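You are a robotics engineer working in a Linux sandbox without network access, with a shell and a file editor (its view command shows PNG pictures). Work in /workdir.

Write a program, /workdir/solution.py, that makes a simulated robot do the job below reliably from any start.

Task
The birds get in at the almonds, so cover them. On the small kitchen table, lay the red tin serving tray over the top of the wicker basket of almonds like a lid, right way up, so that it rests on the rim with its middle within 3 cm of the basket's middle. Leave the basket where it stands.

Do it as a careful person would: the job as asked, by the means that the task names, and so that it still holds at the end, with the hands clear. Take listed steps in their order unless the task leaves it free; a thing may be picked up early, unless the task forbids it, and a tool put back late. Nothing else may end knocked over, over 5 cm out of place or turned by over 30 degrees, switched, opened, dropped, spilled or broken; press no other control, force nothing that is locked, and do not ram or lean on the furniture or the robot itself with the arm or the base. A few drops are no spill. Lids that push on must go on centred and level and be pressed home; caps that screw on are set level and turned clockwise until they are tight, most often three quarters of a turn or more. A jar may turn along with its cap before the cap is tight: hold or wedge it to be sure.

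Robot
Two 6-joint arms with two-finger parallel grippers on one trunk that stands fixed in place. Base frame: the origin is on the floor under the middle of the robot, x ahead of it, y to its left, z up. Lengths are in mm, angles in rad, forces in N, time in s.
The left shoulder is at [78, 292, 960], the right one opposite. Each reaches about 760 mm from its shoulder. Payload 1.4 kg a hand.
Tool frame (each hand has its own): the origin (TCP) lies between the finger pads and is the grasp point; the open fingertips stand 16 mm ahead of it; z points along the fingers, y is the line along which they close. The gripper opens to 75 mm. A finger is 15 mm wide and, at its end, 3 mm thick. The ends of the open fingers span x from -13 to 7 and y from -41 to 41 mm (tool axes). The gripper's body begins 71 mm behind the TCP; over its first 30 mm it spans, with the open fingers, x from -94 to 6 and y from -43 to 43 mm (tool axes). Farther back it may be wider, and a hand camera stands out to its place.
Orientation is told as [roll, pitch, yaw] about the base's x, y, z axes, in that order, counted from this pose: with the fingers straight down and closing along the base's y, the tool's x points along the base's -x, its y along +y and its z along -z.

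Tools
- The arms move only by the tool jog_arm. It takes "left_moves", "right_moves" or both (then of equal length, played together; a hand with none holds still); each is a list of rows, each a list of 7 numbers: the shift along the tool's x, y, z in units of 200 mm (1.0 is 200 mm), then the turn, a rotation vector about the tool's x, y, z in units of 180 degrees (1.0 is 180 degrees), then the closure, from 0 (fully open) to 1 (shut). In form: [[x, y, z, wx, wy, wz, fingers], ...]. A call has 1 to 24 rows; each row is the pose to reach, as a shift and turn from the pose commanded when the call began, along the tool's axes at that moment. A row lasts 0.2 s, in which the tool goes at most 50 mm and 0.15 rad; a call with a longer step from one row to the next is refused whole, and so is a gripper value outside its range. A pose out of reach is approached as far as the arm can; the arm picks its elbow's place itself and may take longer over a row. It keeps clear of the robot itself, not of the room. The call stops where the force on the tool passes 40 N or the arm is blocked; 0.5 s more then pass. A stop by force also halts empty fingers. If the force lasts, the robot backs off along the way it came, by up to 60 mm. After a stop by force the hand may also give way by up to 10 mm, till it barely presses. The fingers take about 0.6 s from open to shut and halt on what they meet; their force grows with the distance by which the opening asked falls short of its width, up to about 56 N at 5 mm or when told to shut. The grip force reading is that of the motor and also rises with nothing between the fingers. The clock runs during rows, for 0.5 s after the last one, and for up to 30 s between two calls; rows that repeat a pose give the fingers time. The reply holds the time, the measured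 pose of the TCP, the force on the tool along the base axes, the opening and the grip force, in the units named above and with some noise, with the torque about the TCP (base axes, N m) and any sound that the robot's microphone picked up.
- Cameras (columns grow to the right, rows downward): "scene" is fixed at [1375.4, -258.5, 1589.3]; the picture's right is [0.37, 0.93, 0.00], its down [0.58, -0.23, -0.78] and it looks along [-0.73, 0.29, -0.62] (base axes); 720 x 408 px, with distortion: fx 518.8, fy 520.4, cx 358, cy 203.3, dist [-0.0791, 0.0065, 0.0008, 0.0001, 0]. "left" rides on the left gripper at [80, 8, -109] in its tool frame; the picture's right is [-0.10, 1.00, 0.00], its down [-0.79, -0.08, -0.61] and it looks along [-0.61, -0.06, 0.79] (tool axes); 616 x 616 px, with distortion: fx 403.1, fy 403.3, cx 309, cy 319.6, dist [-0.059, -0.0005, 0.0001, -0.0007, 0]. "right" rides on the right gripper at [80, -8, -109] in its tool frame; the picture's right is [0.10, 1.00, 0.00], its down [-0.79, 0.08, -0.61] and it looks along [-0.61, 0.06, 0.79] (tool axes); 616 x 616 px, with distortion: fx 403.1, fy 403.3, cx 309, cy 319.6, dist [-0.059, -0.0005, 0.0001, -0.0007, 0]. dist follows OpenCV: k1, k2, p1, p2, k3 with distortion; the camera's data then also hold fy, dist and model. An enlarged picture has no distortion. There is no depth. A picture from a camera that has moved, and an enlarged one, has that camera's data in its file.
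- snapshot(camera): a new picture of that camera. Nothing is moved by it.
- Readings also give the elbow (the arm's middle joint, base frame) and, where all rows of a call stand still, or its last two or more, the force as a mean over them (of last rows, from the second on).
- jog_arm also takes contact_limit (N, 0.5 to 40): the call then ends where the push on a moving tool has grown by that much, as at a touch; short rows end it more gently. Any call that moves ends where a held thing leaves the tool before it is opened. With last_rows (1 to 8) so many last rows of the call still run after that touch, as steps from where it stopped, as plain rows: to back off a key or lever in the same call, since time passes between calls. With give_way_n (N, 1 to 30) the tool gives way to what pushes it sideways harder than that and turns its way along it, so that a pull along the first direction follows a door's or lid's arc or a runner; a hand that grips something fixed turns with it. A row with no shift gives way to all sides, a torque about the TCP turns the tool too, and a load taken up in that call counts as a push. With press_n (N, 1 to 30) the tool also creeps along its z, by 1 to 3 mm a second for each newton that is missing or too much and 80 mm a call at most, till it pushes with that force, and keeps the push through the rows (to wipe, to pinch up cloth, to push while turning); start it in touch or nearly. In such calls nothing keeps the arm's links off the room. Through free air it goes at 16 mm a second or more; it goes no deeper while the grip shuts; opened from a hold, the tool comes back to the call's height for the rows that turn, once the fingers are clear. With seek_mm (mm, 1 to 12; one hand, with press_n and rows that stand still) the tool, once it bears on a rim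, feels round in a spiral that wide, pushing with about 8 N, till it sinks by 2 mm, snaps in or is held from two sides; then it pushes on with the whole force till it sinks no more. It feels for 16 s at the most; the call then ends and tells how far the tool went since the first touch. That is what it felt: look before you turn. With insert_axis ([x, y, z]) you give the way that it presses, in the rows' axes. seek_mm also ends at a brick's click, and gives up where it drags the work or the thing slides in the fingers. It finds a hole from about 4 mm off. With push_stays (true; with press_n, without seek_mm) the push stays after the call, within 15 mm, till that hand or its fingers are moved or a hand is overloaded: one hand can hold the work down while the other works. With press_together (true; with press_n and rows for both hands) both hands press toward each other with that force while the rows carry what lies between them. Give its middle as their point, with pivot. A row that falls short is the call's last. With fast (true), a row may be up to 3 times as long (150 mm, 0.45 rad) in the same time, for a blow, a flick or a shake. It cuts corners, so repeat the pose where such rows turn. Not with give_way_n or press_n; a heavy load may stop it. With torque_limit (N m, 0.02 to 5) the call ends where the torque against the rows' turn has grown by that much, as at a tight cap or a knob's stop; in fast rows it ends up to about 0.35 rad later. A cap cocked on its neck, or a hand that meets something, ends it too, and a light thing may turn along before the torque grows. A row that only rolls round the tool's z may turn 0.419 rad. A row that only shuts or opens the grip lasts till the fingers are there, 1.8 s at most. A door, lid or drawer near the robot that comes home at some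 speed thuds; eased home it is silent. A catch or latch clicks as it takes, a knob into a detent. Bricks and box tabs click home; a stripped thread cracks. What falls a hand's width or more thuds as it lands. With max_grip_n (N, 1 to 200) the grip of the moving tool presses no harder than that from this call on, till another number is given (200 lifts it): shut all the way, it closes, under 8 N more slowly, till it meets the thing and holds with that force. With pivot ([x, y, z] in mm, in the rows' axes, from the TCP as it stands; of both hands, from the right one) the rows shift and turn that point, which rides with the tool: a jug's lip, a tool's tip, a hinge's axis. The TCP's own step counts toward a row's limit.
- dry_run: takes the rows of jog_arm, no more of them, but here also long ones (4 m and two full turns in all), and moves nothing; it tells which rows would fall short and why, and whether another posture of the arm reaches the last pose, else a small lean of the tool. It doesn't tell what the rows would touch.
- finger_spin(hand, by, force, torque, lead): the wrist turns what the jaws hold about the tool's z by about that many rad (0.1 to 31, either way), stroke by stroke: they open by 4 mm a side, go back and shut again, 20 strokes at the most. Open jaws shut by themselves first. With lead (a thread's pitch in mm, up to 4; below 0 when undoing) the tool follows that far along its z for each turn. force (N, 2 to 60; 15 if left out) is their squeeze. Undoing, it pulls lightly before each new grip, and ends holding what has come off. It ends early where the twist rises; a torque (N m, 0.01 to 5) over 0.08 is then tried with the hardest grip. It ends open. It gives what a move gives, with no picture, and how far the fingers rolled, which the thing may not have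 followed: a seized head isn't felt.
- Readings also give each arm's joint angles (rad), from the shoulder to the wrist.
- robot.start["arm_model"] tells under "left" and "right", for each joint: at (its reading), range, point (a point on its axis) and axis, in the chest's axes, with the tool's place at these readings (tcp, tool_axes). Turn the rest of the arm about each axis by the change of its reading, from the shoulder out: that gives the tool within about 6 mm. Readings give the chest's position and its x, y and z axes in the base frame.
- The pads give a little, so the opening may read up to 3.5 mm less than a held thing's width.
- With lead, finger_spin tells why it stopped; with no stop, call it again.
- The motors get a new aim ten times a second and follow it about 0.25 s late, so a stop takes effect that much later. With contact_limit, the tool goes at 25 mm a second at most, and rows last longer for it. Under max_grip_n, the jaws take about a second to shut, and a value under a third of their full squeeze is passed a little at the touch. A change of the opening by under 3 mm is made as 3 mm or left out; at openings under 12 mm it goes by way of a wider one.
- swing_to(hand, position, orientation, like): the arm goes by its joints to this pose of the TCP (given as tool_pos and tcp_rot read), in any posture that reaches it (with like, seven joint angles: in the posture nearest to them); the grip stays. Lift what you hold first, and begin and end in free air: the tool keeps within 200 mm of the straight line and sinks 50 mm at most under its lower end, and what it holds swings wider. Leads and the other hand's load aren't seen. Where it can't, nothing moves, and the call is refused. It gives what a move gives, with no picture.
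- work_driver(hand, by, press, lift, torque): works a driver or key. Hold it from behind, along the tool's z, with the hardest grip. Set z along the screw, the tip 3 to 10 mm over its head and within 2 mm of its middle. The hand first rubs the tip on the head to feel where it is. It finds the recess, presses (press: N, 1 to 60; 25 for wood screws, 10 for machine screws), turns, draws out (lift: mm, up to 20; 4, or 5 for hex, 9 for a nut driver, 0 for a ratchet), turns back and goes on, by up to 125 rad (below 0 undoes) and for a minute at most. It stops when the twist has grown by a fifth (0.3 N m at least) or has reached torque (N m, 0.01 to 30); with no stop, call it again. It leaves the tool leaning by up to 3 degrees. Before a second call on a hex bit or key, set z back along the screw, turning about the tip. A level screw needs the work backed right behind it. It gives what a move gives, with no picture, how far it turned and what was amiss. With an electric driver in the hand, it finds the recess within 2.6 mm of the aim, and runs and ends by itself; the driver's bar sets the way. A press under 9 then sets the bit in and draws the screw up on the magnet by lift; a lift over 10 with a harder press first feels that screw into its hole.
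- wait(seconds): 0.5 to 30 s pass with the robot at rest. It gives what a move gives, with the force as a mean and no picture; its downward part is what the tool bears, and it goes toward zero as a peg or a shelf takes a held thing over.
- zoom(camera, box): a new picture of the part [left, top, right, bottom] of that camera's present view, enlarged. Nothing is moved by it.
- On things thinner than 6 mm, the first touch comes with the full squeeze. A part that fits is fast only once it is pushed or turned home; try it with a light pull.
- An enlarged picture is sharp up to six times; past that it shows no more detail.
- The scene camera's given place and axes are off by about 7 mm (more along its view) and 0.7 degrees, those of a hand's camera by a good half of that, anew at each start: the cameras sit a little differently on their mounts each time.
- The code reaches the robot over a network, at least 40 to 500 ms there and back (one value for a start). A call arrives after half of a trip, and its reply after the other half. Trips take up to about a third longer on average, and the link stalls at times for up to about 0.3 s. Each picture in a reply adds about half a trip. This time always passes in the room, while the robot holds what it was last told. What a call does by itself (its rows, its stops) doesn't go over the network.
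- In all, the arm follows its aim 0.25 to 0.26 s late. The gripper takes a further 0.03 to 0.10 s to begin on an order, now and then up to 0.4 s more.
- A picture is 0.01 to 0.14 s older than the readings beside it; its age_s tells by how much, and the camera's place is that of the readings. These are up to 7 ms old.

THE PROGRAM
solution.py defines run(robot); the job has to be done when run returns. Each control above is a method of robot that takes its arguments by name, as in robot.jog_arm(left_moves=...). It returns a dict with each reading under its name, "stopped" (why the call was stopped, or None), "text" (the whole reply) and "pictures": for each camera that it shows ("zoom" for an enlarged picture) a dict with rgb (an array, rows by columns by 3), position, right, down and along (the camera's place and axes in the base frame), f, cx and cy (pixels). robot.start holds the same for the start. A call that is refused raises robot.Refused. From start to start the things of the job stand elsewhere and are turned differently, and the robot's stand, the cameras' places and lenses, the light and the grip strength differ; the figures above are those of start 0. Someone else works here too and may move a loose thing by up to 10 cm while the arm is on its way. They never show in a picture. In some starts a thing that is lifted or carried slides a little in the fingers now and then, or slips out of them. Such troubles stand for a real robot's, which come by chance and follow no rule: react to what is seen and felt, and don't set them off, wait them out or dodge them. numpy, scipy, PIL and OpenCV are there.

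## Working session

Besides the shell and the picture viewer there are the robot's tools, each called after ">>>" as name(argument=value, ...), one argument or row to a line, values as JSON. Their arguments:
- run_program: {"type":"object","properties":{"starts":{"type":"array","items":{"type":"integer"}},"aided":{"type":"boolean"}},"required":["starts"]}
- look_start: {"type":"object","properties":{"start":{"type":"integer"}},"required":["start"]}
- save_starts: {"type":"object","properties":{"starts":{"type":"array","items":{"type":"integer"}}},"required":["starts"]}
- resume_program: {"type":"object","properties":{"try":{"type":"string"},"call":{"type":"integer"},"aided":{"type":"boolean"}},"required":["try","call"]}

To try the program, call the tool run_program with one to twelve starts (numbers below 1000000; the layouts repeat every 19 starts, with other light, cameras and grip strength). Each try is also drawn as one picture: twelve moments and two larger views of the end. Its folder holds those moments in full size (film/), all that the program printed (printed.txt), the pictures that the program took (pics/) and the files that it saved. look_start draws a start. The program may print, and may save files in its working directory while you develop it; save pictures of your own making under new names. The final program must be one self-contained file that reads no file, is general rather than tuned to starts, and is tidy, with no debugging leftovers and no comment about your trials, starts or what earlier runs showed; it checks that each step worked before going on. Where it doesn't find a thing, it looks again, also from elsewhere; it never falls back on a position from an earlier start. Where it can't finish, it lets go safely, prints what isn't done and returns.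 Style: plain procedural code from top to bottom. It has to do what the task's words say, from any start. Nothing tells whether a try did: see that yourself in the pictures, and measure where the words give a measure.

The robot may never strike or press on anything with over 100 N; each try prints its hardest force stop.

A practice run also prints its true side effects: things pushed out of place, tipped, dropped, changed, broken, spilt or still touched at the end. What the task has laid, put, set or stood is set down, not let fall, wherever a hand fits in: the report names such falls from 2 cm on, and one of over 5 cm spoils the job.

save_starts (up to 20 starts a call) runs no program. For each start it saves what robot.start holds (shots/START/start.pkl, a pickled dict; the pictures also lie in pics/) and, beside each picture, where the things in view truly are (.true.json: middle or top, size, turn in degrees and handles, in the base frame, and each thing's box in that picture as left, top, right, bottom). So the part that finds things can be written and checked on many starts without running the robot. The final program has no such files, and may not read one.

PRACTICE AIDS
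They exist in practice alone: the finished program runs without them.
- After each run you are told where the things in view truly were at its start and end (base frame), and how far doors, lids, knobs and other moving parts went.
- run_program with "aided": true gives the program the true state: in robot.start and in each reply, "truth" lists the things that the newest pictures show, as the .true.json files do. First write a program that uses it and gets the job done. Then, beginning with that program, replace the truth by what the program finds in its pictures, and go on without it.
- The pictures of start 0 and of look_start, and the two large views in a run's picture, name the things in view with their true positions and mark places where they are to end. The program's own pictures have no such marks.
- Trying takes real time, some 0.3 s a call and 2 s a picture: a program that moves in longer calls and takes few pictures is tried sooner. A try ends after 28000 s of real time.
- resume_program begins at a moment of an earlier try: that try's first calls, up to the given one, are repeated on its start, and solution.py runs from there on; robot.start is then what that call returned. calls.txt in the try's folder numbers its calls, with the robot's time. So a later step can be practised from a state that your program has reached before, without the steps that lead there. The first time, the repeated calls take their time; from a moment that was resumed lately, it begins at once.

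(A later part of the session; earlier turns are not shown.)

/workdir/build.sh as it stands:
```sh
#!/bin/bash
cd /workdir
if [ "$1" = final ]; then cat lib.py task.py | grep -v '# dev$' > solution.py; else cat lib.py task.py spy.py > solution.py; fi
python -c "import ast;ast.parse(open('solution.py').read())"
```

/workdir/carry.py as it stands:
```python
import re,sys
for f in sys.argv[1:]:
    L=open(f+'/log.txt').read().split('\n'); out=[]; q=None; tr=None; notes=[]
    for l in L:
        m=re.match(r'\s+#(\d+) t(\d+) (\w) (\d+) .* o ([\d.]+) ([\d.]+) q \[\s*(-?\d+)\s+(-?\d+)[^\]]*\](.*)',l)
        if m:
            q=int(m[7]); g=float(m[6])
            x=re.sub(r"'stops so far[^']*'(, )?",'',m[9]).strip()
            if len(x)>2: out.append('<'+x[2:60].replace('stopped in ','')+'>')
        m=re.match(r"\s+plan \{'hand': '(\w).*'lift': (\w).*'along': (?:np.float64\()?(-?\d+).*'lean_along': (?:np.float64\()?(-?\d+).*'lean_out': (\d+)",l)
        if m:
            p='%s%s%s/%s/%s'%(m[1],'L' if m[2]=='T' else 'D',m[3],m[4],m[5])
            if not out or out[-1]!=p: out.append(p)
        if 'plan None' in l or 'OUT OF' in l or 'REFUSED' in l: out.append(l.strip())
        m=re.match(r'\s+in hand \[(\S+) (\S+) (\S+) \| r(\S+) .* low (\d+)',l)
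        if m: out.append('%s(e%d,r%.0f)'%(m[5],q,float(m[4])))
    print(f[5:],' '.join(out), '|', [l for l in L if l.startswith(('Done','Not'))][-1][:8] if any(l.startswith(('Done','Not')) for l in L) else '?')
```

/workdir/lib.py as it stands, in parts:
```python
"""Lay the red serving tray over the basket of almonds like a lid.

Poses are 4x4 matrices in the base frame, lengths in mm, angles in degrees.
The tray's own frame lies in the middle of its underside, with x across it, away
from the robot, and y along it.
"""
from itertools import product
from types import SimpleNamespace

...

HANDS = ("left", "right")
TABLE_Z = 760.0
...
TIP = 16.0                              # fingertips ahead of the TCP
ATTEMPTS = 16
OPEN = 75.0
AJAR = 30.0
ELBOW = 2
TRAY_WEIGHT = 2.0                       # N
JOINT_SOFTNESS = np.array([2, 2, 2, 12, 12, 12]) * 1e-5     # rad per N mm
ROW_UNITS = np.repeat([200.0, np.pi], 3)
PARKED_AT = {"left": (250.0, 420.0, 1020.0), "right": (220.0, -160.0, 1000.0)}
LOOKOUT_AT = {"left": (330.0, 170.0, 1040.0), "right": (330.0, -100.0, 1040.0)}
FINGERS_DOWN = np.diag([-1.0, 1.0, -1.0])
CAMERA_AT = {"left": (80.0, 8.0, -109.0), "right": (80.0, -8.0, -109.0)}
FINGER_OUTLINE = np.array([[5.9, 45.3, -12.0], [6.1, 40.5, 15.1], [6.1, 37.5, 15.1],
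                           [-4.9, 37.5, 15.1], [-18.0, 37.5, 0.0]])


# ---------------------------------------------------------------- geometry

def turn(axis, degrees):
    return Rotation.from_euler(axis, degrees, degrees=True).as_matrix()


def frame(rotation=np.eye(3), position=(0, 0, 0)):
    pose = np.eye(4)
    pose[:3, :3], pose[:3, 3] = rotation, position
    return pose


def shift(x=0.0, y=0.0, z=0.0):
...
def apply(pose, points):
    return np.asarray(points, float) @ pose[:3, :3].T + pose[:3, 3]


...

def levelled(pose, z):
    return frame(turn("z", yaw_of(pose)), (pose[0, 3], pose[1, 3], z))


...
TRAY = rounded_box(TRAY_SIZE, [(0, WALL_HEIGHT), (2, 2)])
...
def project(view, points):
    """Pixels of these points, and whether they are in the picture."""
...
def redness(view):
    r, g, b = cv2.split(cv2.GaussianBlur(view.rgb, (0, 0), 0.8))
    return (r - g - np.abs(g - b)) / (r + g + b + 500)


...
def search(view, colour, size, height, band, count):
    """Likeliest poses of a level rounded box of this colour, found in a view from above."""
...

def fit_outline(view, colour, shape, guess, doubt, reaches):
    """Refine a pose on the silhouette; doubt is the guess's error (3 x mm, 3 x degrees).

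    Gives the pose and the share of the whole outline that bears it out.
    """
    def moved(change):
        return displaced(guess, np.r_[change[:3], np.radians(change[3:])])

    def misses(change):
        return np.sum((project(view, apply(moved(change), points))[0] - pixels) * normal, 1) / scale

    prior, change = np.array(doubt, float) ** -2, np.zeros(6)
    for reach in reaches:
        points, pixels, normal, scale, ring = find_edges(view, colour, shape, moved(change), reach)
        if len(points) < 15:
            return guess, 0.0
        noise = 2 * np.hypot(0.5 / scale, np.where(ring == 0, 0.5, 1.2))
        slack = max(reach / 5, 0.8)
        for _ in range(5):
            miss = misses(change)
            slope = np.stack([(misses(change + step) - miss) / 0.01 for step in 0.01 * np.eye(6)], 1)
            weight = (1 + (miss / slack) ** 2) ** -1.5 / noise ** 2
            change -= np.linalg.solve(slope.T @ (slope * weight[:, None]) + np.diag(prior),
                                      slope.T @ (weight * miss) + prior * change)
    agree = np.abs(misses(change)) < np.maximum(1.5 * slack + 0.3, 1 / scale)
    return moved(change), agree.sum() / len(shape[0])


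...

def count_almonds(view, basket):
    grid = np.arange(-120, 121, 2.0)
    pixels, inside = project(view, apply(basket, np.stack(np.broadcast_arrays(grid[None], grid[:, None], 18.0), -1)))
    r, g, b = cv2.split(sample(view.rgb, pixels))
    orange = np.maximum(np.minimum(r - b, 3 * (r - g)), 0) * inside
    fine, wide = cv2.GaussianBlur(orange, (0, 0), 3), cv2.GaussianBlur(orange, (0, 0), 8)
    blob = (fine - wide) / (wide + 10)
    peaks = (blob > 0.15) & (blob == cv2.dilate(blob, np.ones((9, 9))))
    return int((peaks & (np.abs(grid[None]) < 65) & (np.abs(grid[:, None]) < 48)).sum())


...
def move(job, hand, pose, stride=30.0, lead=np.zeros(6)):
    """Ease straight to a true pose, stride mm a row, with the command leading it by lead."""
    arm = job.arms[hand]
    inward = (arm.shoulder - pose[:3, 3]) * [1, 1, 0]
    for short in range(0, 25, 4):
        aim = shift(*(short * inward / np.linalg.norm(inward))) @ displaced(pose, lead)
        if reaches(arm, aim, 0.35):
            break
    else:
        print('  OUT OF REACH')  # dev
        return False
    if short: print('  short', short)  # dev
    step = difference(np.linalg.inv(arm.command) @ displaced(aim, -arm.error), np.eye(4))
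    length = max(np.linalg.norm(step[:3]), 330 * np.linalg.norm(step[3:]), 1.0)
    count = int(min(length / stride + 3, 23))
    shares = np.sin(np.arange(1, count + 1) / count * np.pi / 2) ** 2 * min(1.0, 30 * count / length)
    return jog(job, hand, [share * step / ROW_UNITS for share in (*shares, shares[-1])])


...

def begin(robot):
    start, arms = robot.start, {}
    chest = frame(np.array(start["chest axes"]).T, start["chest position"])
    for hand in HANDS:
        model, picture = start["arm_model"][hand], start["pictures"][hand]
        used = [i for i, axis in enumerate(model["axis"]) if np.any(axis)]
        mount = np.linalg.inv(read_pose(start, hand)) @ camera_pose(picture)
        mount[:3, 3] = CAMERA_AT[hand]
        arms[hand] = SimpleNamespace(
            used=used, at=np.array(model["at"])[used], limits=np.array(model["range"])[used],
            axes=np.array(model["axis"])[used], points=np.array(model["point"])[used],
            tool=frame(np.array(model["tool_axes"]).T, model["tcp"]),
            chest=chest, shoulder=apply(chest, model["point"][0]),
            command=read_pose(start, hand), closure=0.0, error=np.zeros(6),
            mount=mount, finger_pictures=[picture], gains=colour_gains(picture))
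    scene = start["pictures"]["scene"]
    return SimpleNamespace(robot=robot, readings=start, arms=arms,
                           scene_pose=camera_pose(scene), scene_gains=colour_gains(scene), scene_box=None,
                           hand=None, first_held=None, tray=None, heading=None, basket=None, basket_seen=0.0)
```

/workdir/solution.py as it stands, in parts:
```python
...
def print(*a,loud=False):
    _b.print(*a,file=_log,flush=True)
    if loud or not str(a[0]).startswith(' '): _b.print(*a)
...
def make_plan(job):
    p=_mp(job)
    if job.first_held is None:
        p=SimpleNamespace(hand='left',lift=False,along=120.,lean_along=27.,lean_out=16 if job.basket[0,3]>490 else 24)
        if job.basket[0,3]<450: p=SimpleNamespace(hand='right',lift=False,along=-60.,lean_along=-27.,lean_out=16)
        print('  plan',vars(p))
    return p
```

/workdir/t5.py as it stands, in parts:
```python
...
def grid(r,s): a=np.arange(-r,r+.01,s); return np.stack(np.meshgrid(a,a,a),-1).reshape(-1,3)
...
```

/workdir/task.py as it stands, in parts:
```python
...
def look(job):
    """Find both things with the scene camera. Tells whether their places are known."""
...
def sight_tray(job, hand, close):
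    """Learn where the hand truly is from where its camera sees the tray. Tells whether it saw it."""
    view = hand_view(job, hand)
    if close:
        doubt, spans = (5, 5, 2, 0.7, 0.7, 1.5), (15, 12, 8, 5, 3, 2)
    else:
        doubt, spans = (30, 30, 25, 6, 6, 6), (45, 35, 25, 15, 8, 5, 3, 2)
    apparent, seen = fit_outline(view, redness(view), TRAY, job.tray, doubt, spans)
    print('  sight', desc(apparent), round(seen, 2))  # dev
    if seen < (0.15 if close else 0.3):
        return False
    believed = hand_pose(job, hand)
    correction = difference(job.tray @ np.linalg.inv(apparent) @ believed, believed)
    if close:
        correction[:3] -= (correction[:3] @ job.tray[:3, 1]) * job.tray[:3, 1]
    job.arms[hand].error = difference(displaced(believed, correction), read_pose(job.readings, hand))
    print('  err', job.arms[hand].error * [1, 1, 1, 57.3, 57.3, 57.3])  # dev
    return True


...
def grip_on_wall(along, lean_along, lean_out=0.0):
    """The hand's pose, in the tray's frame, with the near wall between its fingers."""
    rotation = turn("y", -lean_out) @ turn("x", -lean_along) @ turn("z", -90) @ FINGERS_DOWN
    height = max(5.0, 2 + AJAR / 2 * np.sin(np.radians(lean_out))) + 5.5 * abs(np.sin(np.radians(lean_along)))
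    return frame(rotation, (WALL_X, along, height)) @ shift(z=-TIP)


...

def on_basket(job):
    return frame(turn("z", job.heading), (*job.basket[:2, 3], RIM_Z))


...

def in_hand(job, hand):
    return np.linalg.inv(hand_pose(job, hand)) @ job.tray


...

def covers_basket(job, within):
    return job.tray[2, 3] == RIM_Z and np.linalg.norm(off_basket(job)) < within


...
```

>>> run_program(
  starts=[38,24,28],
  aided=true,
)

```text
start 38: the program ran to its end; ended at 78 s after 55 calls; force stops 0; side effects: none; picture: runs/023_start38/film.png
truly, at the start (base frame, mm): tin serving tray middle [700.0, 21.0, 771.0], turned 135.0 degrees; almond basket middle [502.0, 205.0, 775.0], turned 45.0 degrees; unshelled almond middle [442.0, 196.0, 775.0], turned 45.0 degrees; unshelled almond middle [470.0, 170.0, 775.0], turned 43.0 degrees; unshelled almond middle [479.0, 231.0, 775.0], turned 49.0 degrees; unshelled almond middle [493.0, 148.0, 775.0], turned 49.0 degrees; unshelled almond middle [501.0, 206.0, 775.0], turned 35.0 degrees; unshelled almond middle [528.0, 182.0, 775.0], turned 49.0 degrees; unshelled almond middle [511.0, 266.0, 775.0], turned 37.0 degrees; unshelled almond middle [534.0, 239.0, 775.0], turned 37.0 degrees; unshelled almond middle [560.0, 213.0, 775.0], turned 54.0 degrees
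truly, at the end (base frame, mm): tin serving tray middle [503.0, 205.0, 801.0], turned 135.0 degrees; almond basket middle [502.0, 205.0, 775.0], turned 45.0 degrees
Done: the tray rests on the rim, 1 mm off the basket's middle.

start 24: the program ran to its end; ended at 91 s after 55 calls; force stops 0; side effects: none; picture: runs/023_start24/film.png
truly, at the start (base frame, mm): tin serving tray middle [684.0, 12.0, 771.0], turned 135.0 degrees; almond basket middle [467.0, 240.0, 775.0], turned 45.0 degrees; unshelled almond middle [406.0, 232.0, 775.0], turned 45.0 degrees; unshelled almond middle [434.0, 205.0, 775.0], turned 43.0 degrees; unshelled almond middle [458.0, 183.0, 775.0], turned 49.0 degrees; unshelled almond middle [444.0, 266.0, 775.0], turned 49.0 degrees; unshelled almond middle [466.0, 242.0, 775.0], turned 35.0 degrees; unshelled almond middle [492.0, 218.0, 775.0], turned 49.0 degrees; unshelled almond middle [475.0, 301.0, 775.0], turned 37.0 degrees; unshelled almond middle [499.0, 274.0, 775.0], turned 37.0 degrees; unshelled almond middle [524.0, 248.0, 775.0], turned 54.0 degrees
truly, at the end (base frame, mm): tin serving tray middle [468.0, 240.0, 801.0], turned 135.0 degrees; almond basket middle [467.0, 240.0, 775.0], turned 45.0 degrees; fridge door middle [254.0, -508.0, 727.0], turned to 0.0 degrees (shut 0.0, open 105.0)
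truly, parts that move: fridge door turns from 0 (shut) to 105 (open) degrees: 0 at the start, 0 to 0 on the way, 0 at the end
Done: the tray rests on the rim, 1 mm off the basket's middle.

start 28: the program ran to its end; ended at 24 s after 20 calls; force stops 0; side effects: serving tray lies in almond basket, not on its rim; picture: runs/023_start28/film.png
truly, at the start (base frame, mm): tin serving tray middle [669.0, 7.0, 771.0], turned 135.0 degrees; almond basket middle [431.0, 205.0, 775.0], turned 45.0 degrees; unshelled almond middle [371.0, 196.0, 775.0], turned 45.0 degrees; unshelled almond middle [399.0, 170.0, 775.0], turned 43.0 degrees; unshelled almond middle [408.0, 231.0, 775.0], turned 49.0 degrees; unshelled almond middle [423.0, 148.0, 775.0], turned 49.0 degrees; unshelled almond middle [431.0, 206.0, 775.0], turned 35.0 degrees; unshelled almond middle [457.0, 182.0, 775.0], turned 49.0 degrees; unshelled almond middle [440.0, 266.0, 775.0], turned 37.0 degrees; unshelled almond middle [463.0, 239.0, 775.0], turned 37.0 degrees; unshelled almond middle [489.0, 213.0, 775.0], turned 54.0 degrees; yellow purse middle [612.0, 329.0, 868.0], turned 100.0 degrees
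truly, at the end (base frame, mm): tin serving tray middle [669.0, 7.0, 771.0], turned 135.0 degrees; almond basket middle [431.0, 205.0, 775.0], turned 45.0 degrees; unshelled almond middle [440.0, 266.0, 775.0], turned 37.0 degrees; unshelled almond middle [408.0, 231.0, 775.0], turned 49.0 degrees; unshelled almond middle [371.0, 196.0, 775.0], turned 45.0 degrees; unshelled almond middle [463.0, 239.0, 775.0], turned 37.0 degrees; unshelled almond middle [431.0, 206.0, 775.0], turned 35.0 degrees; unshelled almond middle [399.0, 170.0, 775.0], turned 43.0 degrees; unshelled almond middle [457.0, 182.0, 775.0], turned 49.0 degrees; unshelled almond middle [489.0, 213.0, 775.0], turned 54.0 degrees; unshelled almond middle [423.0, 148.0, 775.0], turned 49.0 degrees; yellow purse middle [612.0, 329.0, 868.0], turned 100.0 degrees
Not done: the tray does not lie level on the middle of the basket.
```

```bash
cd /workdir; python carry.py runs/023_start38 runs/023_start24; grep -c "OUT OF" runs/023_start28/log.txt; sed -i "s/along=-60.,lean_along=-27.,lean_out=16/along=40.,lean_along=27.,lean_out=24/" solution.py; grep -E "TRUE tin|tip|in hand|steer" runs/023_start24/log.txt | head -16 | sed 's/  */ /g'
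```

```text
023_start38 lD100/27/0 lD120/27/16 lD80/27/0 lD120/27/16 762(e74,r-28) 762(e82,r-28) lL60/27/0 808(e37,r-27) 800(e49,r-27) 811(e68,r-27) 815(e89,r-27) 813(e106,r-27) 812(e120,r-28) 811(e127,r-28) 799(e129,r-28) 792(e130,r-28) 792(e129,r-28) | Done: th
023_start24 lD60/27/0 lD120/27/24 lD60/27/0 lD120/27/24 759(e79,r-28) 760(e101,r-28) lL0/27/0 812(e41,r-28) 801(e53,r-27) 810(e68,r-27) 813(e90,r-27) 811(e107,r-27) 811(e120,r-26) 812(e127,r-26) 797(e129,r-26) 792(e129,r-26) 792(e129,r-26) | Done: th
16
 TRUE tin [684.0, 12.0, 771.0] 135.0 0 [760.0, 782.0]
 tip [-119.3 133.2 35.2]
 tip [-109.9 117.8 13.9]
 TRUE tin [678.0, 1.0, 813.0] 134.0 23 [760.0, 867.0]
 steer [654 -20 760.0 | r0.0 p0.0 y44.7]
 TRUE tin [654.0, -14.0, 772.0] 136.0 0 [760.0, 783.0]
 in hand [-109 117 18.3 | r-27.6 p-0.5 y-0.1] low 759
 steer [604 30 760.0 | r0.0 p0.0 y44.7]
 TRUE tin [603.0, 18.0, 771.0] 134.0 0 [760.0, 782.0]
 in hand [-109 116 16.1 | r-28.0 p0.1 y0.7] low 760
 tip [-107. 13. 27.]
 tip [-107.5 -0.6 8.4]
 TRUE tin [604.0, 19.0, 771.0] 134.0 0 [760.0, 782.0]
 steer [603 22 808.0 | r0.0 p0.0 y44.7]
 TRUE tin [605.0, 16.0, 822.0] 134.0 1 [809.0, 836.0]
 in hand [-107 -4 11.3 | r-27.5 p-0.2 y-0.3] low 812
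```

>>> run_program(
  starts=[28],
  aided=true,
)

```text
start 28: the program ran to its end; ended at 97 s after 56 calls; force stops 0; side effects: none; picture: runs/024_start28/film.png
truly, at the start (base frame, mm): tin serving tray middle [669.0, 7.0, 771.0], turned 135.0 degrees; almond basket middle [431.0, 205.0, 775.0], turned 45.0 degrees; unshelled almond middle [371.0, 196.0, 775.0], turned 45.0 degrees; unshelled almond middle [399.0, 170.0, 775.0], turned 43.0 degrees; unshelled almond middle [408.0, 231.0, 775.0], turned 49.0 degrees; unshelled almond middle [423.0, 148.0, 775.0], turned 49.0 degrees; unshelled almond middle [431.0, 206.0, 775.0], turned 35.0 degrees; unshelled almond middle [457.0, 182.0, 775.0], turned 49.0 degrees; unshelled almond middle [440.0, 266.0, 775.0], turned 37.0 degrees; unshelled almond middle [463.0, 239.0, 775.0], turned 37.0 degrees; unshelled almond middle [489.0, 213.0, 775.0], turned 54.0 degrees; yellow purse middle [612.0, 329.0, 868.0], turned 100.0 degrees
truly, at the end (base frame, mm): tin serving tray middle [434.0, 207.0, 801.0], turned 135.0 degrees; almond basket middle [431.0, 205.0, 775.0], turned 45.0 degrees; yellow purse middle [612.0, 329.0, 868.0], turned 100.0 degrees
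Done: the tray rests on the rim, 3 mm off the basket's middle.
```

```bash
cd /workdir; cp task.py task_v2.py; cp lib.py lib_v2.py; python - <<'EOF'
s=open('lib.py').read()
s=s.replace('''"""Lay the red serving tray over the basket of almonds like a lid.

''','''"""Lay the red serving tray over the basket of almonds like a lid.

The scene camera finds both things by their outlines. One hand pinches the tray's
near wall, draws it closer first if it lies far off, lifts it just over the rim,
carries it across in watched steps and sets it down. After any mishap the hand
lets go, and the job is taken up again from a fresh look.

''')
a=s.index('HANDS = ('); b=s.index('# ---------------------------------------------------------------- geometry')
s=s[:a]+'''ATTEMPTS = 16

TABLE_Z = 760.0
RIM_Z = TABLE_Z + 30.0
CARRY_Z = RIM_Z + 18.0
TRAY_SIZE = (109.0, 159.0, 28.0)        # half size in x and y, corner radius
BASKET_SIZE = (87.5, 67.5, 28.0)
WALL_X = -107.5                         # middle of the tray's near wall
WALL_HEIGHT = 21.5
TRAY_WEIGHT = 2.0                       # N

HANDS = ("left", "right")
ELBOW = 2                               # its place among an arm's six joints
JOINT_SOFTNESS = np.array([2, 2, 2, 12, 12, 12]) * 1e-5     # rad per N mm
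ROW_UNITS = np.repeat([200.0, np.pi], 3)
FINGERS_DOWN = np.diag([-1.0, 1.0, -1.0])
PARKED_AT = {"left": (250.0, 420.0, 1020.0), "right": (220.0, -160.0, 1000.0)}
LOOKOUT_AT = {"left": (330.0, 170.0, 1040.0), "right": (330.0, -100.0, 1040.0)}

OPEN, AJAR = 75.0, 30.0                 # openings of the fingers
TIP = 16.0                              # fingertips ahead of the TCP
CAMERA_AT = {"left": (80.0, 8.0, -109.0), "right": (80.0, -8.0, -109.0)}
FINGER_OUTLINE = np.array([[5.9, 45.3, -12.0], [6.1, 40.5, 15.1], [6.1, 37.5, 15.1],
                           [-4.9, 37.5, 15.1], [-18.0, 37.5, 0.0]])


'''+s[b:]
s=s.replace('''def levelled(pose, z):
''','''def levelled(pose, z):
    """The same place and heading, but level and at this height."""
''')
s=s.replace('''def count_almonds(view, basket):
''','''def count_almonds(view, basket):
    """How many orange blobs of an almond's size lie within this pose of the basket."""
''')
s=s.replace('''def begin(robot):
''','''def begin(robot):
    """All that is known about the robot and the job, at first."""
''')
s=s.replace('''    """Ease straight to a true pose, stride mm a row, with the command leading it by lead."""''','''    """Ease straight to a true pose, stride mm a row, with the command leading it by lead.

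    A pose just out of reach is drawn in toward the shoulder. Tells whether the move ran to its end.
    """''')
open('lib.py','w').write(s)
s=open('task.py').read()
s=s.replace('''def covers_basket(job, within):''','''# ---------------------------------------------------------------- the job

def covers_basket(job, within):''')
s=s.replace('''def on_basket(job):
''','''def on_basket(job):
    """The pose that the tray is to end in."""
''')
s=s.replace('''def in_hand(job, hand):
''','''def in_hand(job, hand):
    """The tray's pose in the hand's frame."""
''')
s=s.replace('''    """The hand's pose, in the tray's frame, with the near wall between its fingers."""''','''    """The hand's pose, in the tray's frame, with the near wall between its fingers.

    Gripping off the wall's middle and leaning along the wall or out from it all add to the reach.
    """''')
s=s.replace('''    """Learn where the hand truly is from where its camera sees the tray. Tells whether it saw it."""''','''    """Learn where the hand truly is from where its camera sees the tray. Tells whether it saw it.

    From close by the tray's ends are out of view, so its place along the wall is left as it was.
    """''')
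open('task.py','w').write(s)
EOF
./build.sh final; python - <<'EOF'
import ast,re
src=open('/workdir/solution.py').read(); t=ast.parse(src)
defs=[n.name for n in t.body if isinstance(n,ast.FunctionDef)]+[x.id for n in t.body if isinstance(n,ast.Assign) for tt in n.targets for x in ast.walk(tt) if isinstance(x,ast.Name)]
print('unused',[d for d in defs if len(re.findall(r'\b'+d+r'\b',src))<2])
print('long',[(i+1,len(l)) for i,l in enumerate(src.split('\n')) if len(l)>118]); print(len(src.split('\n')))
print([l for l in src.split('\n') if re.search(r'print|open\(|dev|truth|Spy|desc\(',l)])
EOF
sed -n '/- looking/,$p' solution.py
```

```text
unused ['run']
long []
785
['        print("Not done: the tray or the basket could not be found, so the basket may be uncovered.")', '        print("Not done: the tray does not lie level on the middle of the basket.")', '        print(f"Done: the tray rests on the rim, {np.linalg.norm(off_basket(job)):.0f} mm off the basket\'s middle.")']
# ---------------------------------------------------------------- looking

def scene_view(job):
    if job.scene_box is None:
        picture = job.robot.snapshot(camera="scene")["pictures"]["scene"]
    else:
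        picture = job.robot.zoom(camera="scene", box=job.scene_box)["pictures"]["zoom"]
    return make_view(picture, job.scene_pose, job.scene_gains)


def hand_view(job, hand):
    arm = job.arms[hand]
    picture = job.robot.snapshot(camera=hand)["pictures"][hand]
    if arm.closure == 0 and len(arm.finger_pictures) < 3:
        arm.finger_pictures.append(picture)
        arm.mount = locate_camera_on_hand(arm.finger_pictures, arm.mount)
    return make_view(picture, hand_pose(job, hand) @ arm.mount, arm.gains)


def note_basket(job, view):
    """Take the basket's pose from this view if it shows it better, or shows it elsewhere."""
    basket, seen = find_basket(view)
    if seen > 0.5 and (seen > job.basket_seen or distance(basket, job.basket) > 20):
        job.basket, job.basket_seen = basket, seen


def note_tray(job, view, expected):
    """Take the tray's pose from this view. Tells whether it was found."""
    seen = 0.0
    if expected is not None:
        tray, seen = fit_outline(view, redness(view), TRAY, expected, (10, 10, 10, 4, 4, 3), (30, 20, 12, 8, 5, 3, 2))
    if seen < 0.6:
        tray, seen = find_tray(view, expected)
    if seen > 0.4:
        job.tray = tray
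    return seen > 0.4


def zoom_in(job, view):
    """Make later scene views show just the tray, the basket and the table round them."""
    corners = list(product((-200, 200), (-220, 220), (0, 70)))
    things = [levelled(thing, TABLE_Z) for thing in (job.tray, job.basket) if thing is not None]
    pixels = project(view, np.vstack([apply(thing, corners) for thing in things]))[0]
    pixels = np.clip(pixels, 0, view.rgb.shape[1::-1])
    job.scene_box = [int(edge) for edge in (*pixels.min(0), *pixels.max(0))]


def level_scene_camera(job):
    """Correct the scene camera's pose by the tray, which lies flat on the table at first."""
    view = scene_view(job)
    tray = fit_outline(view, redness(view), TRAY, levelled(job.tray, TABLE_Z), (15, 15, 6, 1, 1, 3),
                       (20, 12, 8, 5, 3, 2))[0]
    job.tray, job.heading = levelled(tray, TABLE_Z), yaw_of(tray)
    job.scene_pose = view.pose = job.tray @ np.linalg.inv(tray) @ job.scene_pose
    job.basket_seen = 0.0
    note_basket(job, view)


def look(job):
    """Find both things with the scene camera. Tells whether their places are known."""
    view = scene_view(job)
    note_basket(job, view)
    found = note_tray(job, view, job.tray)
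    if found and job.scene_box is None:
        zoom_in(job, view)
    if found and job.heading is None:
        level_scene_camera(job)
    if not found or job.basket is None:
        job.scene_box = None
        return False
    for height in (TABLE_Z, RIM_Z):
        if abs(job.tray[2, 3] - height) < 8 and tilt_of(job.tray) < 3.5:
            job.tray = levelled(job.tray, height)
    return True


def sight_tray(job, hand, close):
    """Learn where the hand truly is from where its camera sees the tray. Tells whether it saw it.

    From close by the tray's ends are out of view, so its place along the wall is left as it was.
    """
    view = hand_view(job, hand)
    if close:
        doubt, spans = (5, 5, 2, 0.7, 0.7, 1.5), (15, 12, 8, 5, 3, 2)
    else:
        doubt, spans = (30, 30, 25, 6, 6, 6), (45, 35, 25, 15, 8, 5, 3, 2)
    apparent, seen = fit_outline(view, redness(view), TRAY, job.tray, doubt, spans)
    if seen < (0.15 if close else 0.3):
        return False
    believed = hand_pose(job, hand)
    correction = difference(job.tray @ np.linalg.inv(apparent) @ believed, believed)
    if close:
        correction[:3] -= (correction[:3] @ job.tray[:3, 1]) * job.tray[:3, 1]
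    job.arms[hand].error = difference(displaced(believed, correction), read_pose(job.readings, hand))
    return True


def survey(job):
    """Look; failing that, look again with the hands out of the way, and then with their cameras."""
    if look(job):
        return True
    for hand in HANDS:
        park(job, hand)
    for hand, yaw in product(HANDS, (0, -35)):
        if look(job):
            return True
        move(job, hand, frame(turn("z", yaw) @ turn("y", -15) @ FINGERS_DOWN, LOOKOUT_AT[hand]))
        if job.tray is not None and sight_tray(job, hand, close=False):
            note_basket(job, hand_view(job, hand))
        else:
            note_tray(job, hand_view(job, hand), None)
        park(job, hand)
    return look(job)


# ---------------------------------------------------------------- planning

def grip_on_wall(along, lean_along, lean_out=0.0):
    """The hand's pose, in the tray's frame, with the near wall between its fingers.

    Gripping off the wall's middle and leaning along the wall or out from it all add to the reach.
    """
    rotation = turn("y", -lean_out) @ turn("x", -lean_along) @ turn("z", -90) @ FINGERS_DOWN
    height = max(5.0, 2 + AJAR / 2 * np.sin(np.radians(lean_out))) + 5.5 * abs(np.sin(np.radians(lean_along)))
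    return frame(rotation, (WALL_X, along, height)) @ shift(z=-TIP)


def tipped(pose, degrees):
    """This pose of the tray with its far side raised."""
    return pose @ shift(x=WALL_X) @ frame(turn("y", -degrees)) @ shift(x=-WALL_X)


def on_basket(job):
    """The pose that the tray is to end in."""
    return frame(turn("z", job.heading), (*job.basket[:2, 3], RIM_Z))


def off_basket(job):
    """How far the tray's middle is from the basket's, across the tray and along it."""
    return apply(np.linalg.inv(on_basket(job)), job.tray[:3, 3])[:2]


def beside_basket(job):
    """The place on the table, next to the basket and nearer to the robot, that a far tray is drawn to."""
    side = np.sign(off_basket(job)[1])
    return levelled(on_basket(job) @ shift(-55, side * (TRAY_SIZE[1] + BASKET_SIZE[1] + 25)), TABLE_Z)


def choose_grip(job, tray, lift):
    """The most central and upright grip to lift the tray onto the basket, or to draw it in, or None."""
    if lift:
        stations = [(levelled(tray, CARRY_Z), 0.7), (levelled(on_basket(job), CARRY_Z), 0.55)]
        options = product(HANDS, range(0, 101, 10), (0, 14, 27), (0,))
    else:
        stations = [(beside_basket(job), 0.55)]
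        options = product(HANDS, range(0, 121, 20), (0, 27), (0, 8, 16, 24))
    ranked = sorted(options, key=lambda o: 20 * (o[0] != job.hand) + o[1] + 0.2 * o[2] + 10 * o[3])
    for hand, along, lean_along, lean_out in ranked:
        arm = job.arms[hand]
        side = np.sign(apply(np.linalg.inv(tray), arm.shoulder)[1])
        along, lean_along = side * along, side * lean_along
        if (reaches(arm, tray @ grip_on_wall(along, lean_along, lean_out), 0.6)
                and all(reaches(arm, pose @ grip_on_wall(along, lean_along), elbow) for pose, elbow in stations)):
            return SimpleNamespace(hand=hand, lift=lift, along=along, lean_along=lean_along, lean_out=lean_out)
    return None


def make_plan(job):
    """Lift the tray from where it lies, unless drawing it in first gives a much more central grip."""
    plan = choose_grip(job, job.tray, lift=True)
    needed = np.inf if plan is None else abs(plan.along)
    if needed > 50 and job.tray[2, 3] == TABLE_Z and distance(job.tray, beside_basket(job)) > 30:
        later = choose_grip(job, beside_basket(job), lift=True)
        if later and abs(later.along) < needed - 25:
            plan = choose_grip(job, job.tray, lift=False) or plan
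    return plan


def viewpoint(job, plan):
    """A reachable pose above the grip from which the hand's camera looks across the tray."""
    side = np.sign(plan.lean_along)
    for extra in np.arange(0, 1.51, 0.1):
        grip = grip_on_wall(0, plan.lean_along * (0.4 + 0.6 * extra), plan.lean_out * (1 + extra) + 8 * extra)
        above = shift(WALL_X + 20 - 40 * extra, plan.along + 60 + 50 * side * extra, 120) @ frame(turn("z", 25))
        pose = levelled(job.tray, job.tray[2, 3]) @ above @ shift(x=-WALL_X) @ grip
        if reaches(job.arms[plan.hand], pose, 0.55):
            break
    return pose


# ---------------------------------------------------------------- handling

def holding(job, hand):
    return job.arms[hand].closure == 1 and 1.0 < job.readings[hand + "_opening"] < 9.0


def park(job, hand):
    parked = frame(FINGERS_DOWN, PARKED_AT[hand])
    if distance(hand_pose(job, hand), parked) > 30:
        job.arms[hand].closure = 0.0
        move(job, hand, parked)


def tray_has_moved(job):
    before = job.tray
    return not look(job) or distance(before, job.tray) > 8


def hover(job, plan):
    """Bring the hand above the tray and find out where it truly is."""
    job.arms[plan.hand].closure = 0.0
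    return (move(job, plan.hand, viewpoint(job, plan)) and not tray_has_moved(job)
            and sight_tray(job, plan.hand, close=False))


def take_hold(job, plan):
    """Pinch the tray's near wall. Tells whether it is held as planned."""
    hand = plan.hand
    grip = job.tray @ grip_on_wall(plan.along, plan.lean_along, plan.lean_out)
    job.arms[hand].closure = 1 - AJAR / OPEN
    if not move(job, hand, grip @ shift(z=-45), 15) or tray_has_moved(job):
        return False
    sight_tray(job, hand, close=True)
    for back in (24, 0, 0):
        if not move(job, hand, grip @ shift(z=-back), 6, trailing(job, hand)):
            return False
        short = -apply(np.linalg.inv(grip), hand_pose(job, hand)[:3, 3])[2]
        if short < 3:
            break
    if short > 8:
        return False
    set_fingers(job, hand, 0)
    expected = tipped(job.tray, plan.lean_out)
    seen = note_tray(job, scene_view(job), expected)
    job.first_held = in_hand(job, hand)
    return holding(job, hand) and seen and distance(job.tray, expected) < 25


def in_hand(job, hand):
    """The tray's pose in the hand's frame."""
    return np.linalg.inv(hand_pose(job, hand)) @ job.tray


def steer(job, hand, pose, lead):
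    """Move the held tray to this pose and see where it got to. Tells whether it is still held well."""
    held = in_hand(job, hand)
    moved = move(job, hand, pose @ np.linalg.inv(held), 8, lead)
    job.tray = hand_pose(job, hand) @ held
    view = scene_view(job)
    seen = note_tray(job, view, job.tray)
    note_basket(job, view)
    slid = np.degrees(np.linalg.norm(difference(in_hand(job, hand), job.first_held)[3:]))
    return moved and seen and holding(job, hand) and slid < 15


def draw_in(job, hand):
    """Slide the held tray along the table, first toward the robot and then up to the basket."""
    goal = beside_basket(job)
    y = apply(np.linalg.inv(goal), job.tray[:3, 3])[1]
    for pose in (goal @ shift(y=y), goal):
        if not steer(job, hand, pose, np.zeros(6)):
            break


def carry(job, hand):
    """Lift the tray over the rim's height and bring it above the basket's middle.

    The arm dips as it sets off, so the steps begin short, and each waits till the tray is high enough.
    """
    aim, lead, stride = off_basket(job), sag_under_tray(job, hand), 15.0
    for _ in range(20):
        if not steer(job, hand, on_basket(job) @ shift(*aim, CARRY_Z - RIM_Z), lead):
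            return False
        here, lead = off_basket(job), trailing(job, hand)
        if np.linalg.norm(here) < 8:
            return True
        if apply(job.tray, TRAY[0][:, 1])[:, 2].min() > RIM_Z + 6:
            way = -here * ([1, 0] if here[0] > 20 else 1)
            aim = here + way * min(1.0, stride / np.linalg.norm(way))
            stride = min(2 * stride, 60.0)
    return False


def set_on_rim(job, hand):
    """Lower the tray onto the basket, then let its weight pass from the arm to the rim."""
    for _ in range(2):
        if not steer(job, hand, on_basket(job), trailing(job, hand)):
            return False
        if job.tray[2, 3] < RIM_Z + 5:
            break
    return steer(job, hand, levelled(job.tray, RIM_Z), np.zeros(6))


def put_down(job, hand):
    """Sink the hand straight down till the tray rests on what is under it."""
    over_basket = np.all(np.abs(off_basket(job)) < np.add(TRAY_SIZE, BASKET_SIZE)[:2])
    pose = hand_pose(job, hand)
    above = apply(pose, (0, 0, TIP))[2] - (RIM_Z if over_basket else TABLE_Z) - 8
    move(job, hand, shift(z=-max(above, 0)) @ pose, 8)


def let_go(job, hand):
    """Open the fingers and draw them out upward."""
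    if job.arms[hand].closure == 1:
        set_fingers(job, hand, 45)
    if hand_pose(job, hand)[2, 3] < RIM_Z + 70:
        move(job, hand, hand_pose(job, hand) @ shift(z=-70), 10)


# ---------------------------------------------------------------- the job

def covers_basket(job, within):
    return job.tray[2, 3] == RIM_Z and np.linalg.norm(off_basket(job)) < within


def run(robot):
    job = begin(robot)
    for _ in range(ATTEMPTS):
        if not survey(job) or covers_basket(job, 18):
            break
        plan = make_plan(job)
        if plan is None:
            break
        hand = job.hand = plan.hand
        park(job, "left" if hand == "right" else "right")
        plan = make_plan(job) if hover(job, plan) else None
        if plan and plan.hand == hand and take_hold(job, plan):
            if not plan.lift:
                draw_in(job, hand)
            elif not (carry(job, hand) and set_on_rim(job, hand)) and holding(job, hand):
                put_down(job, hand)
        let_go(job, hand)
    for hand in HANDS:
        park(job, hand)
    if not survey(job):
        print("Not done: the tray or the basket could not be found, so the basket may be uncovered.")
    elif not covers_basket(job, 27):
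        print("Not done: the tray does not lie level on the middle of the basket.")
    else:
        print(f"Done: the tray rests on the rim, {np.linalg.norm(off_basket(job)):.0f} mm off the basket's middle.")
```

```bash
cd /workdir; for r in runs/01[4-9]_* runs/023_start38 runs/023_start24 runs/024_*; do grep "  tray" $r/log.txt | tail -1 | awk '{printf "%s %s %s %s; ", $4,$6,$7,$9}'; done; echo; python - <<'EOF'
s=open('/workdir/task.py').read()
s=s.replace('''    """Find both things with the scene camera. Tells whether their places are known."""''','''    """Find both things with the scene camera. Tells whether their places are known.

    A level tray is taken to rest exactly on the table or on the rim, whichever it is near.
    """''')
s=s.replace("abs(job.tray[2, 3] - height) < 8 and","abs(job.tray[2, 3] - height) < 12 and")
s=s.replace('''        tray, seen = fit_outline(view, redness(view), TRAY, expected, (10, 10, 10, 4, 4, 3), (30, 20, 12, 8, 5, 3, 2))
''','''        tray, seen = fit_outline(view, redness(view), TRAY, expected, (10, 10, 10, 4, 4, 3),
                                 (30, 20, 12, 8, 5, 3, 2))
''')
s=s.replace('''    ranked = sorted(options, key=lambda o: 20 * (o[0] != job.hand) + o[1] + 0.2 * o[2] + 10 * o[3])
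    for hand, along, lean_along, lean_out in ranked:
''','''    for hand, along, lean_along, lean_out in sorted(options, key=lambda option: awkwardness(job, *option)):
''')
s=s.replace('''def choose_grip(job, tray, lift):
    """The most central and upright grip to lift the tray onto the basket, or to draw it in, or None."""''','''def awkwardness(job, hand, along, lean_along, lean_out):
    return 20 * (hand != job.hand) + along + 0.2 * lean_along + 10 * lean_out


def choose_grip(job, tray, lift):
    """The least awkward grip to lift the tray onto the basket, or to draw it in, or None.

    At each station on the way the elbow has to stay bent: a stretched arm holds its height badly.
    """''')
open('/workdir/task.py','w').write(s)
s=open('/workdir/lib.py').read()
s=s.replace('''    pixels, inside = project(view, apply(basket, np.stack(np.broadcast_arrays(grid[None], grid[:, None], 18.0), -1)))
''','''    plane = np.stack(np.broadcast_arrays(grid[None], grid[:, None], 18.0), -1)
    pixels, inside = project(view, apply(basket, plane))
''')
s=s.replace('''def fit_outline(view, colour, shape, guess, doubt, reaches):''','''def fit_outline(view, colour, shape, guess, doubt, spans):''')
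s=s.replace('''    Gives the pose and the share of the whole outline that bears it out.''','''    Edges are sought within each of the spans (mm) in turn. Gives the pose and the share
    of the whole outline that bears it out.''')
s=s.replace("    for reach in reaches:\n","    for reach in spans:\n")
open('/workdir/lib.py','w').write(s)
EOF
./build.sh final; python -c "import solution"; grep -n "dev\|Spy\|truth" solution.py; cp solution.py final_a.py
```

```text
784.9 r-0.2 p0.4 0.96; 785.4 r-1.2 p0.6 1.0; 790.4 r0.7 p-0.3 0.99; 784.7 r-0.5 p0.2 1.0; 784.9 r-0.2 p0.4 0.96; 785.3 r-0.9 p0.7 0.96; 786.2 r0.4 p-0.1 1.0; 785.3 r-1.1 p0.6 0.99; 787.4 r0.1 p-0.1 1.0; 788.5 r0.4 p0.4 1.0; 790.1 r0.3 p-0.7 0.97; 786.4 r0.4 p-0.1 1.0; 788.1 r0.5 p0.4 1.0; 790.0 r-0.1 p0.1 0.98; 790.4 r-0.3 p-0.4 0.96; 789.0 r0.1 p-0.2 0.99; 786.0 r-0.3 p0.2 0.99; 790.0 r0.6 p0.1 0.98; 790.4 r0.3 p-1.0 0.97; 788.6 r-0.2 p-0.1 0.96; 786.5 r-0.2 p-0.0 1.0; 792.1 r0.2 p0.1 0.98; 791.1 r0.0 p-0.2 0.98; 788.2 r-0.2 p-0.2 0.96; 791.8 r-0.2 p0.0 0.96; 790.8 r-0.0 p-0.3 0.98; 791.2 r-0.4 p-0.5 0.97; 791.9 r0.2 p-0.1 0.96; 
```

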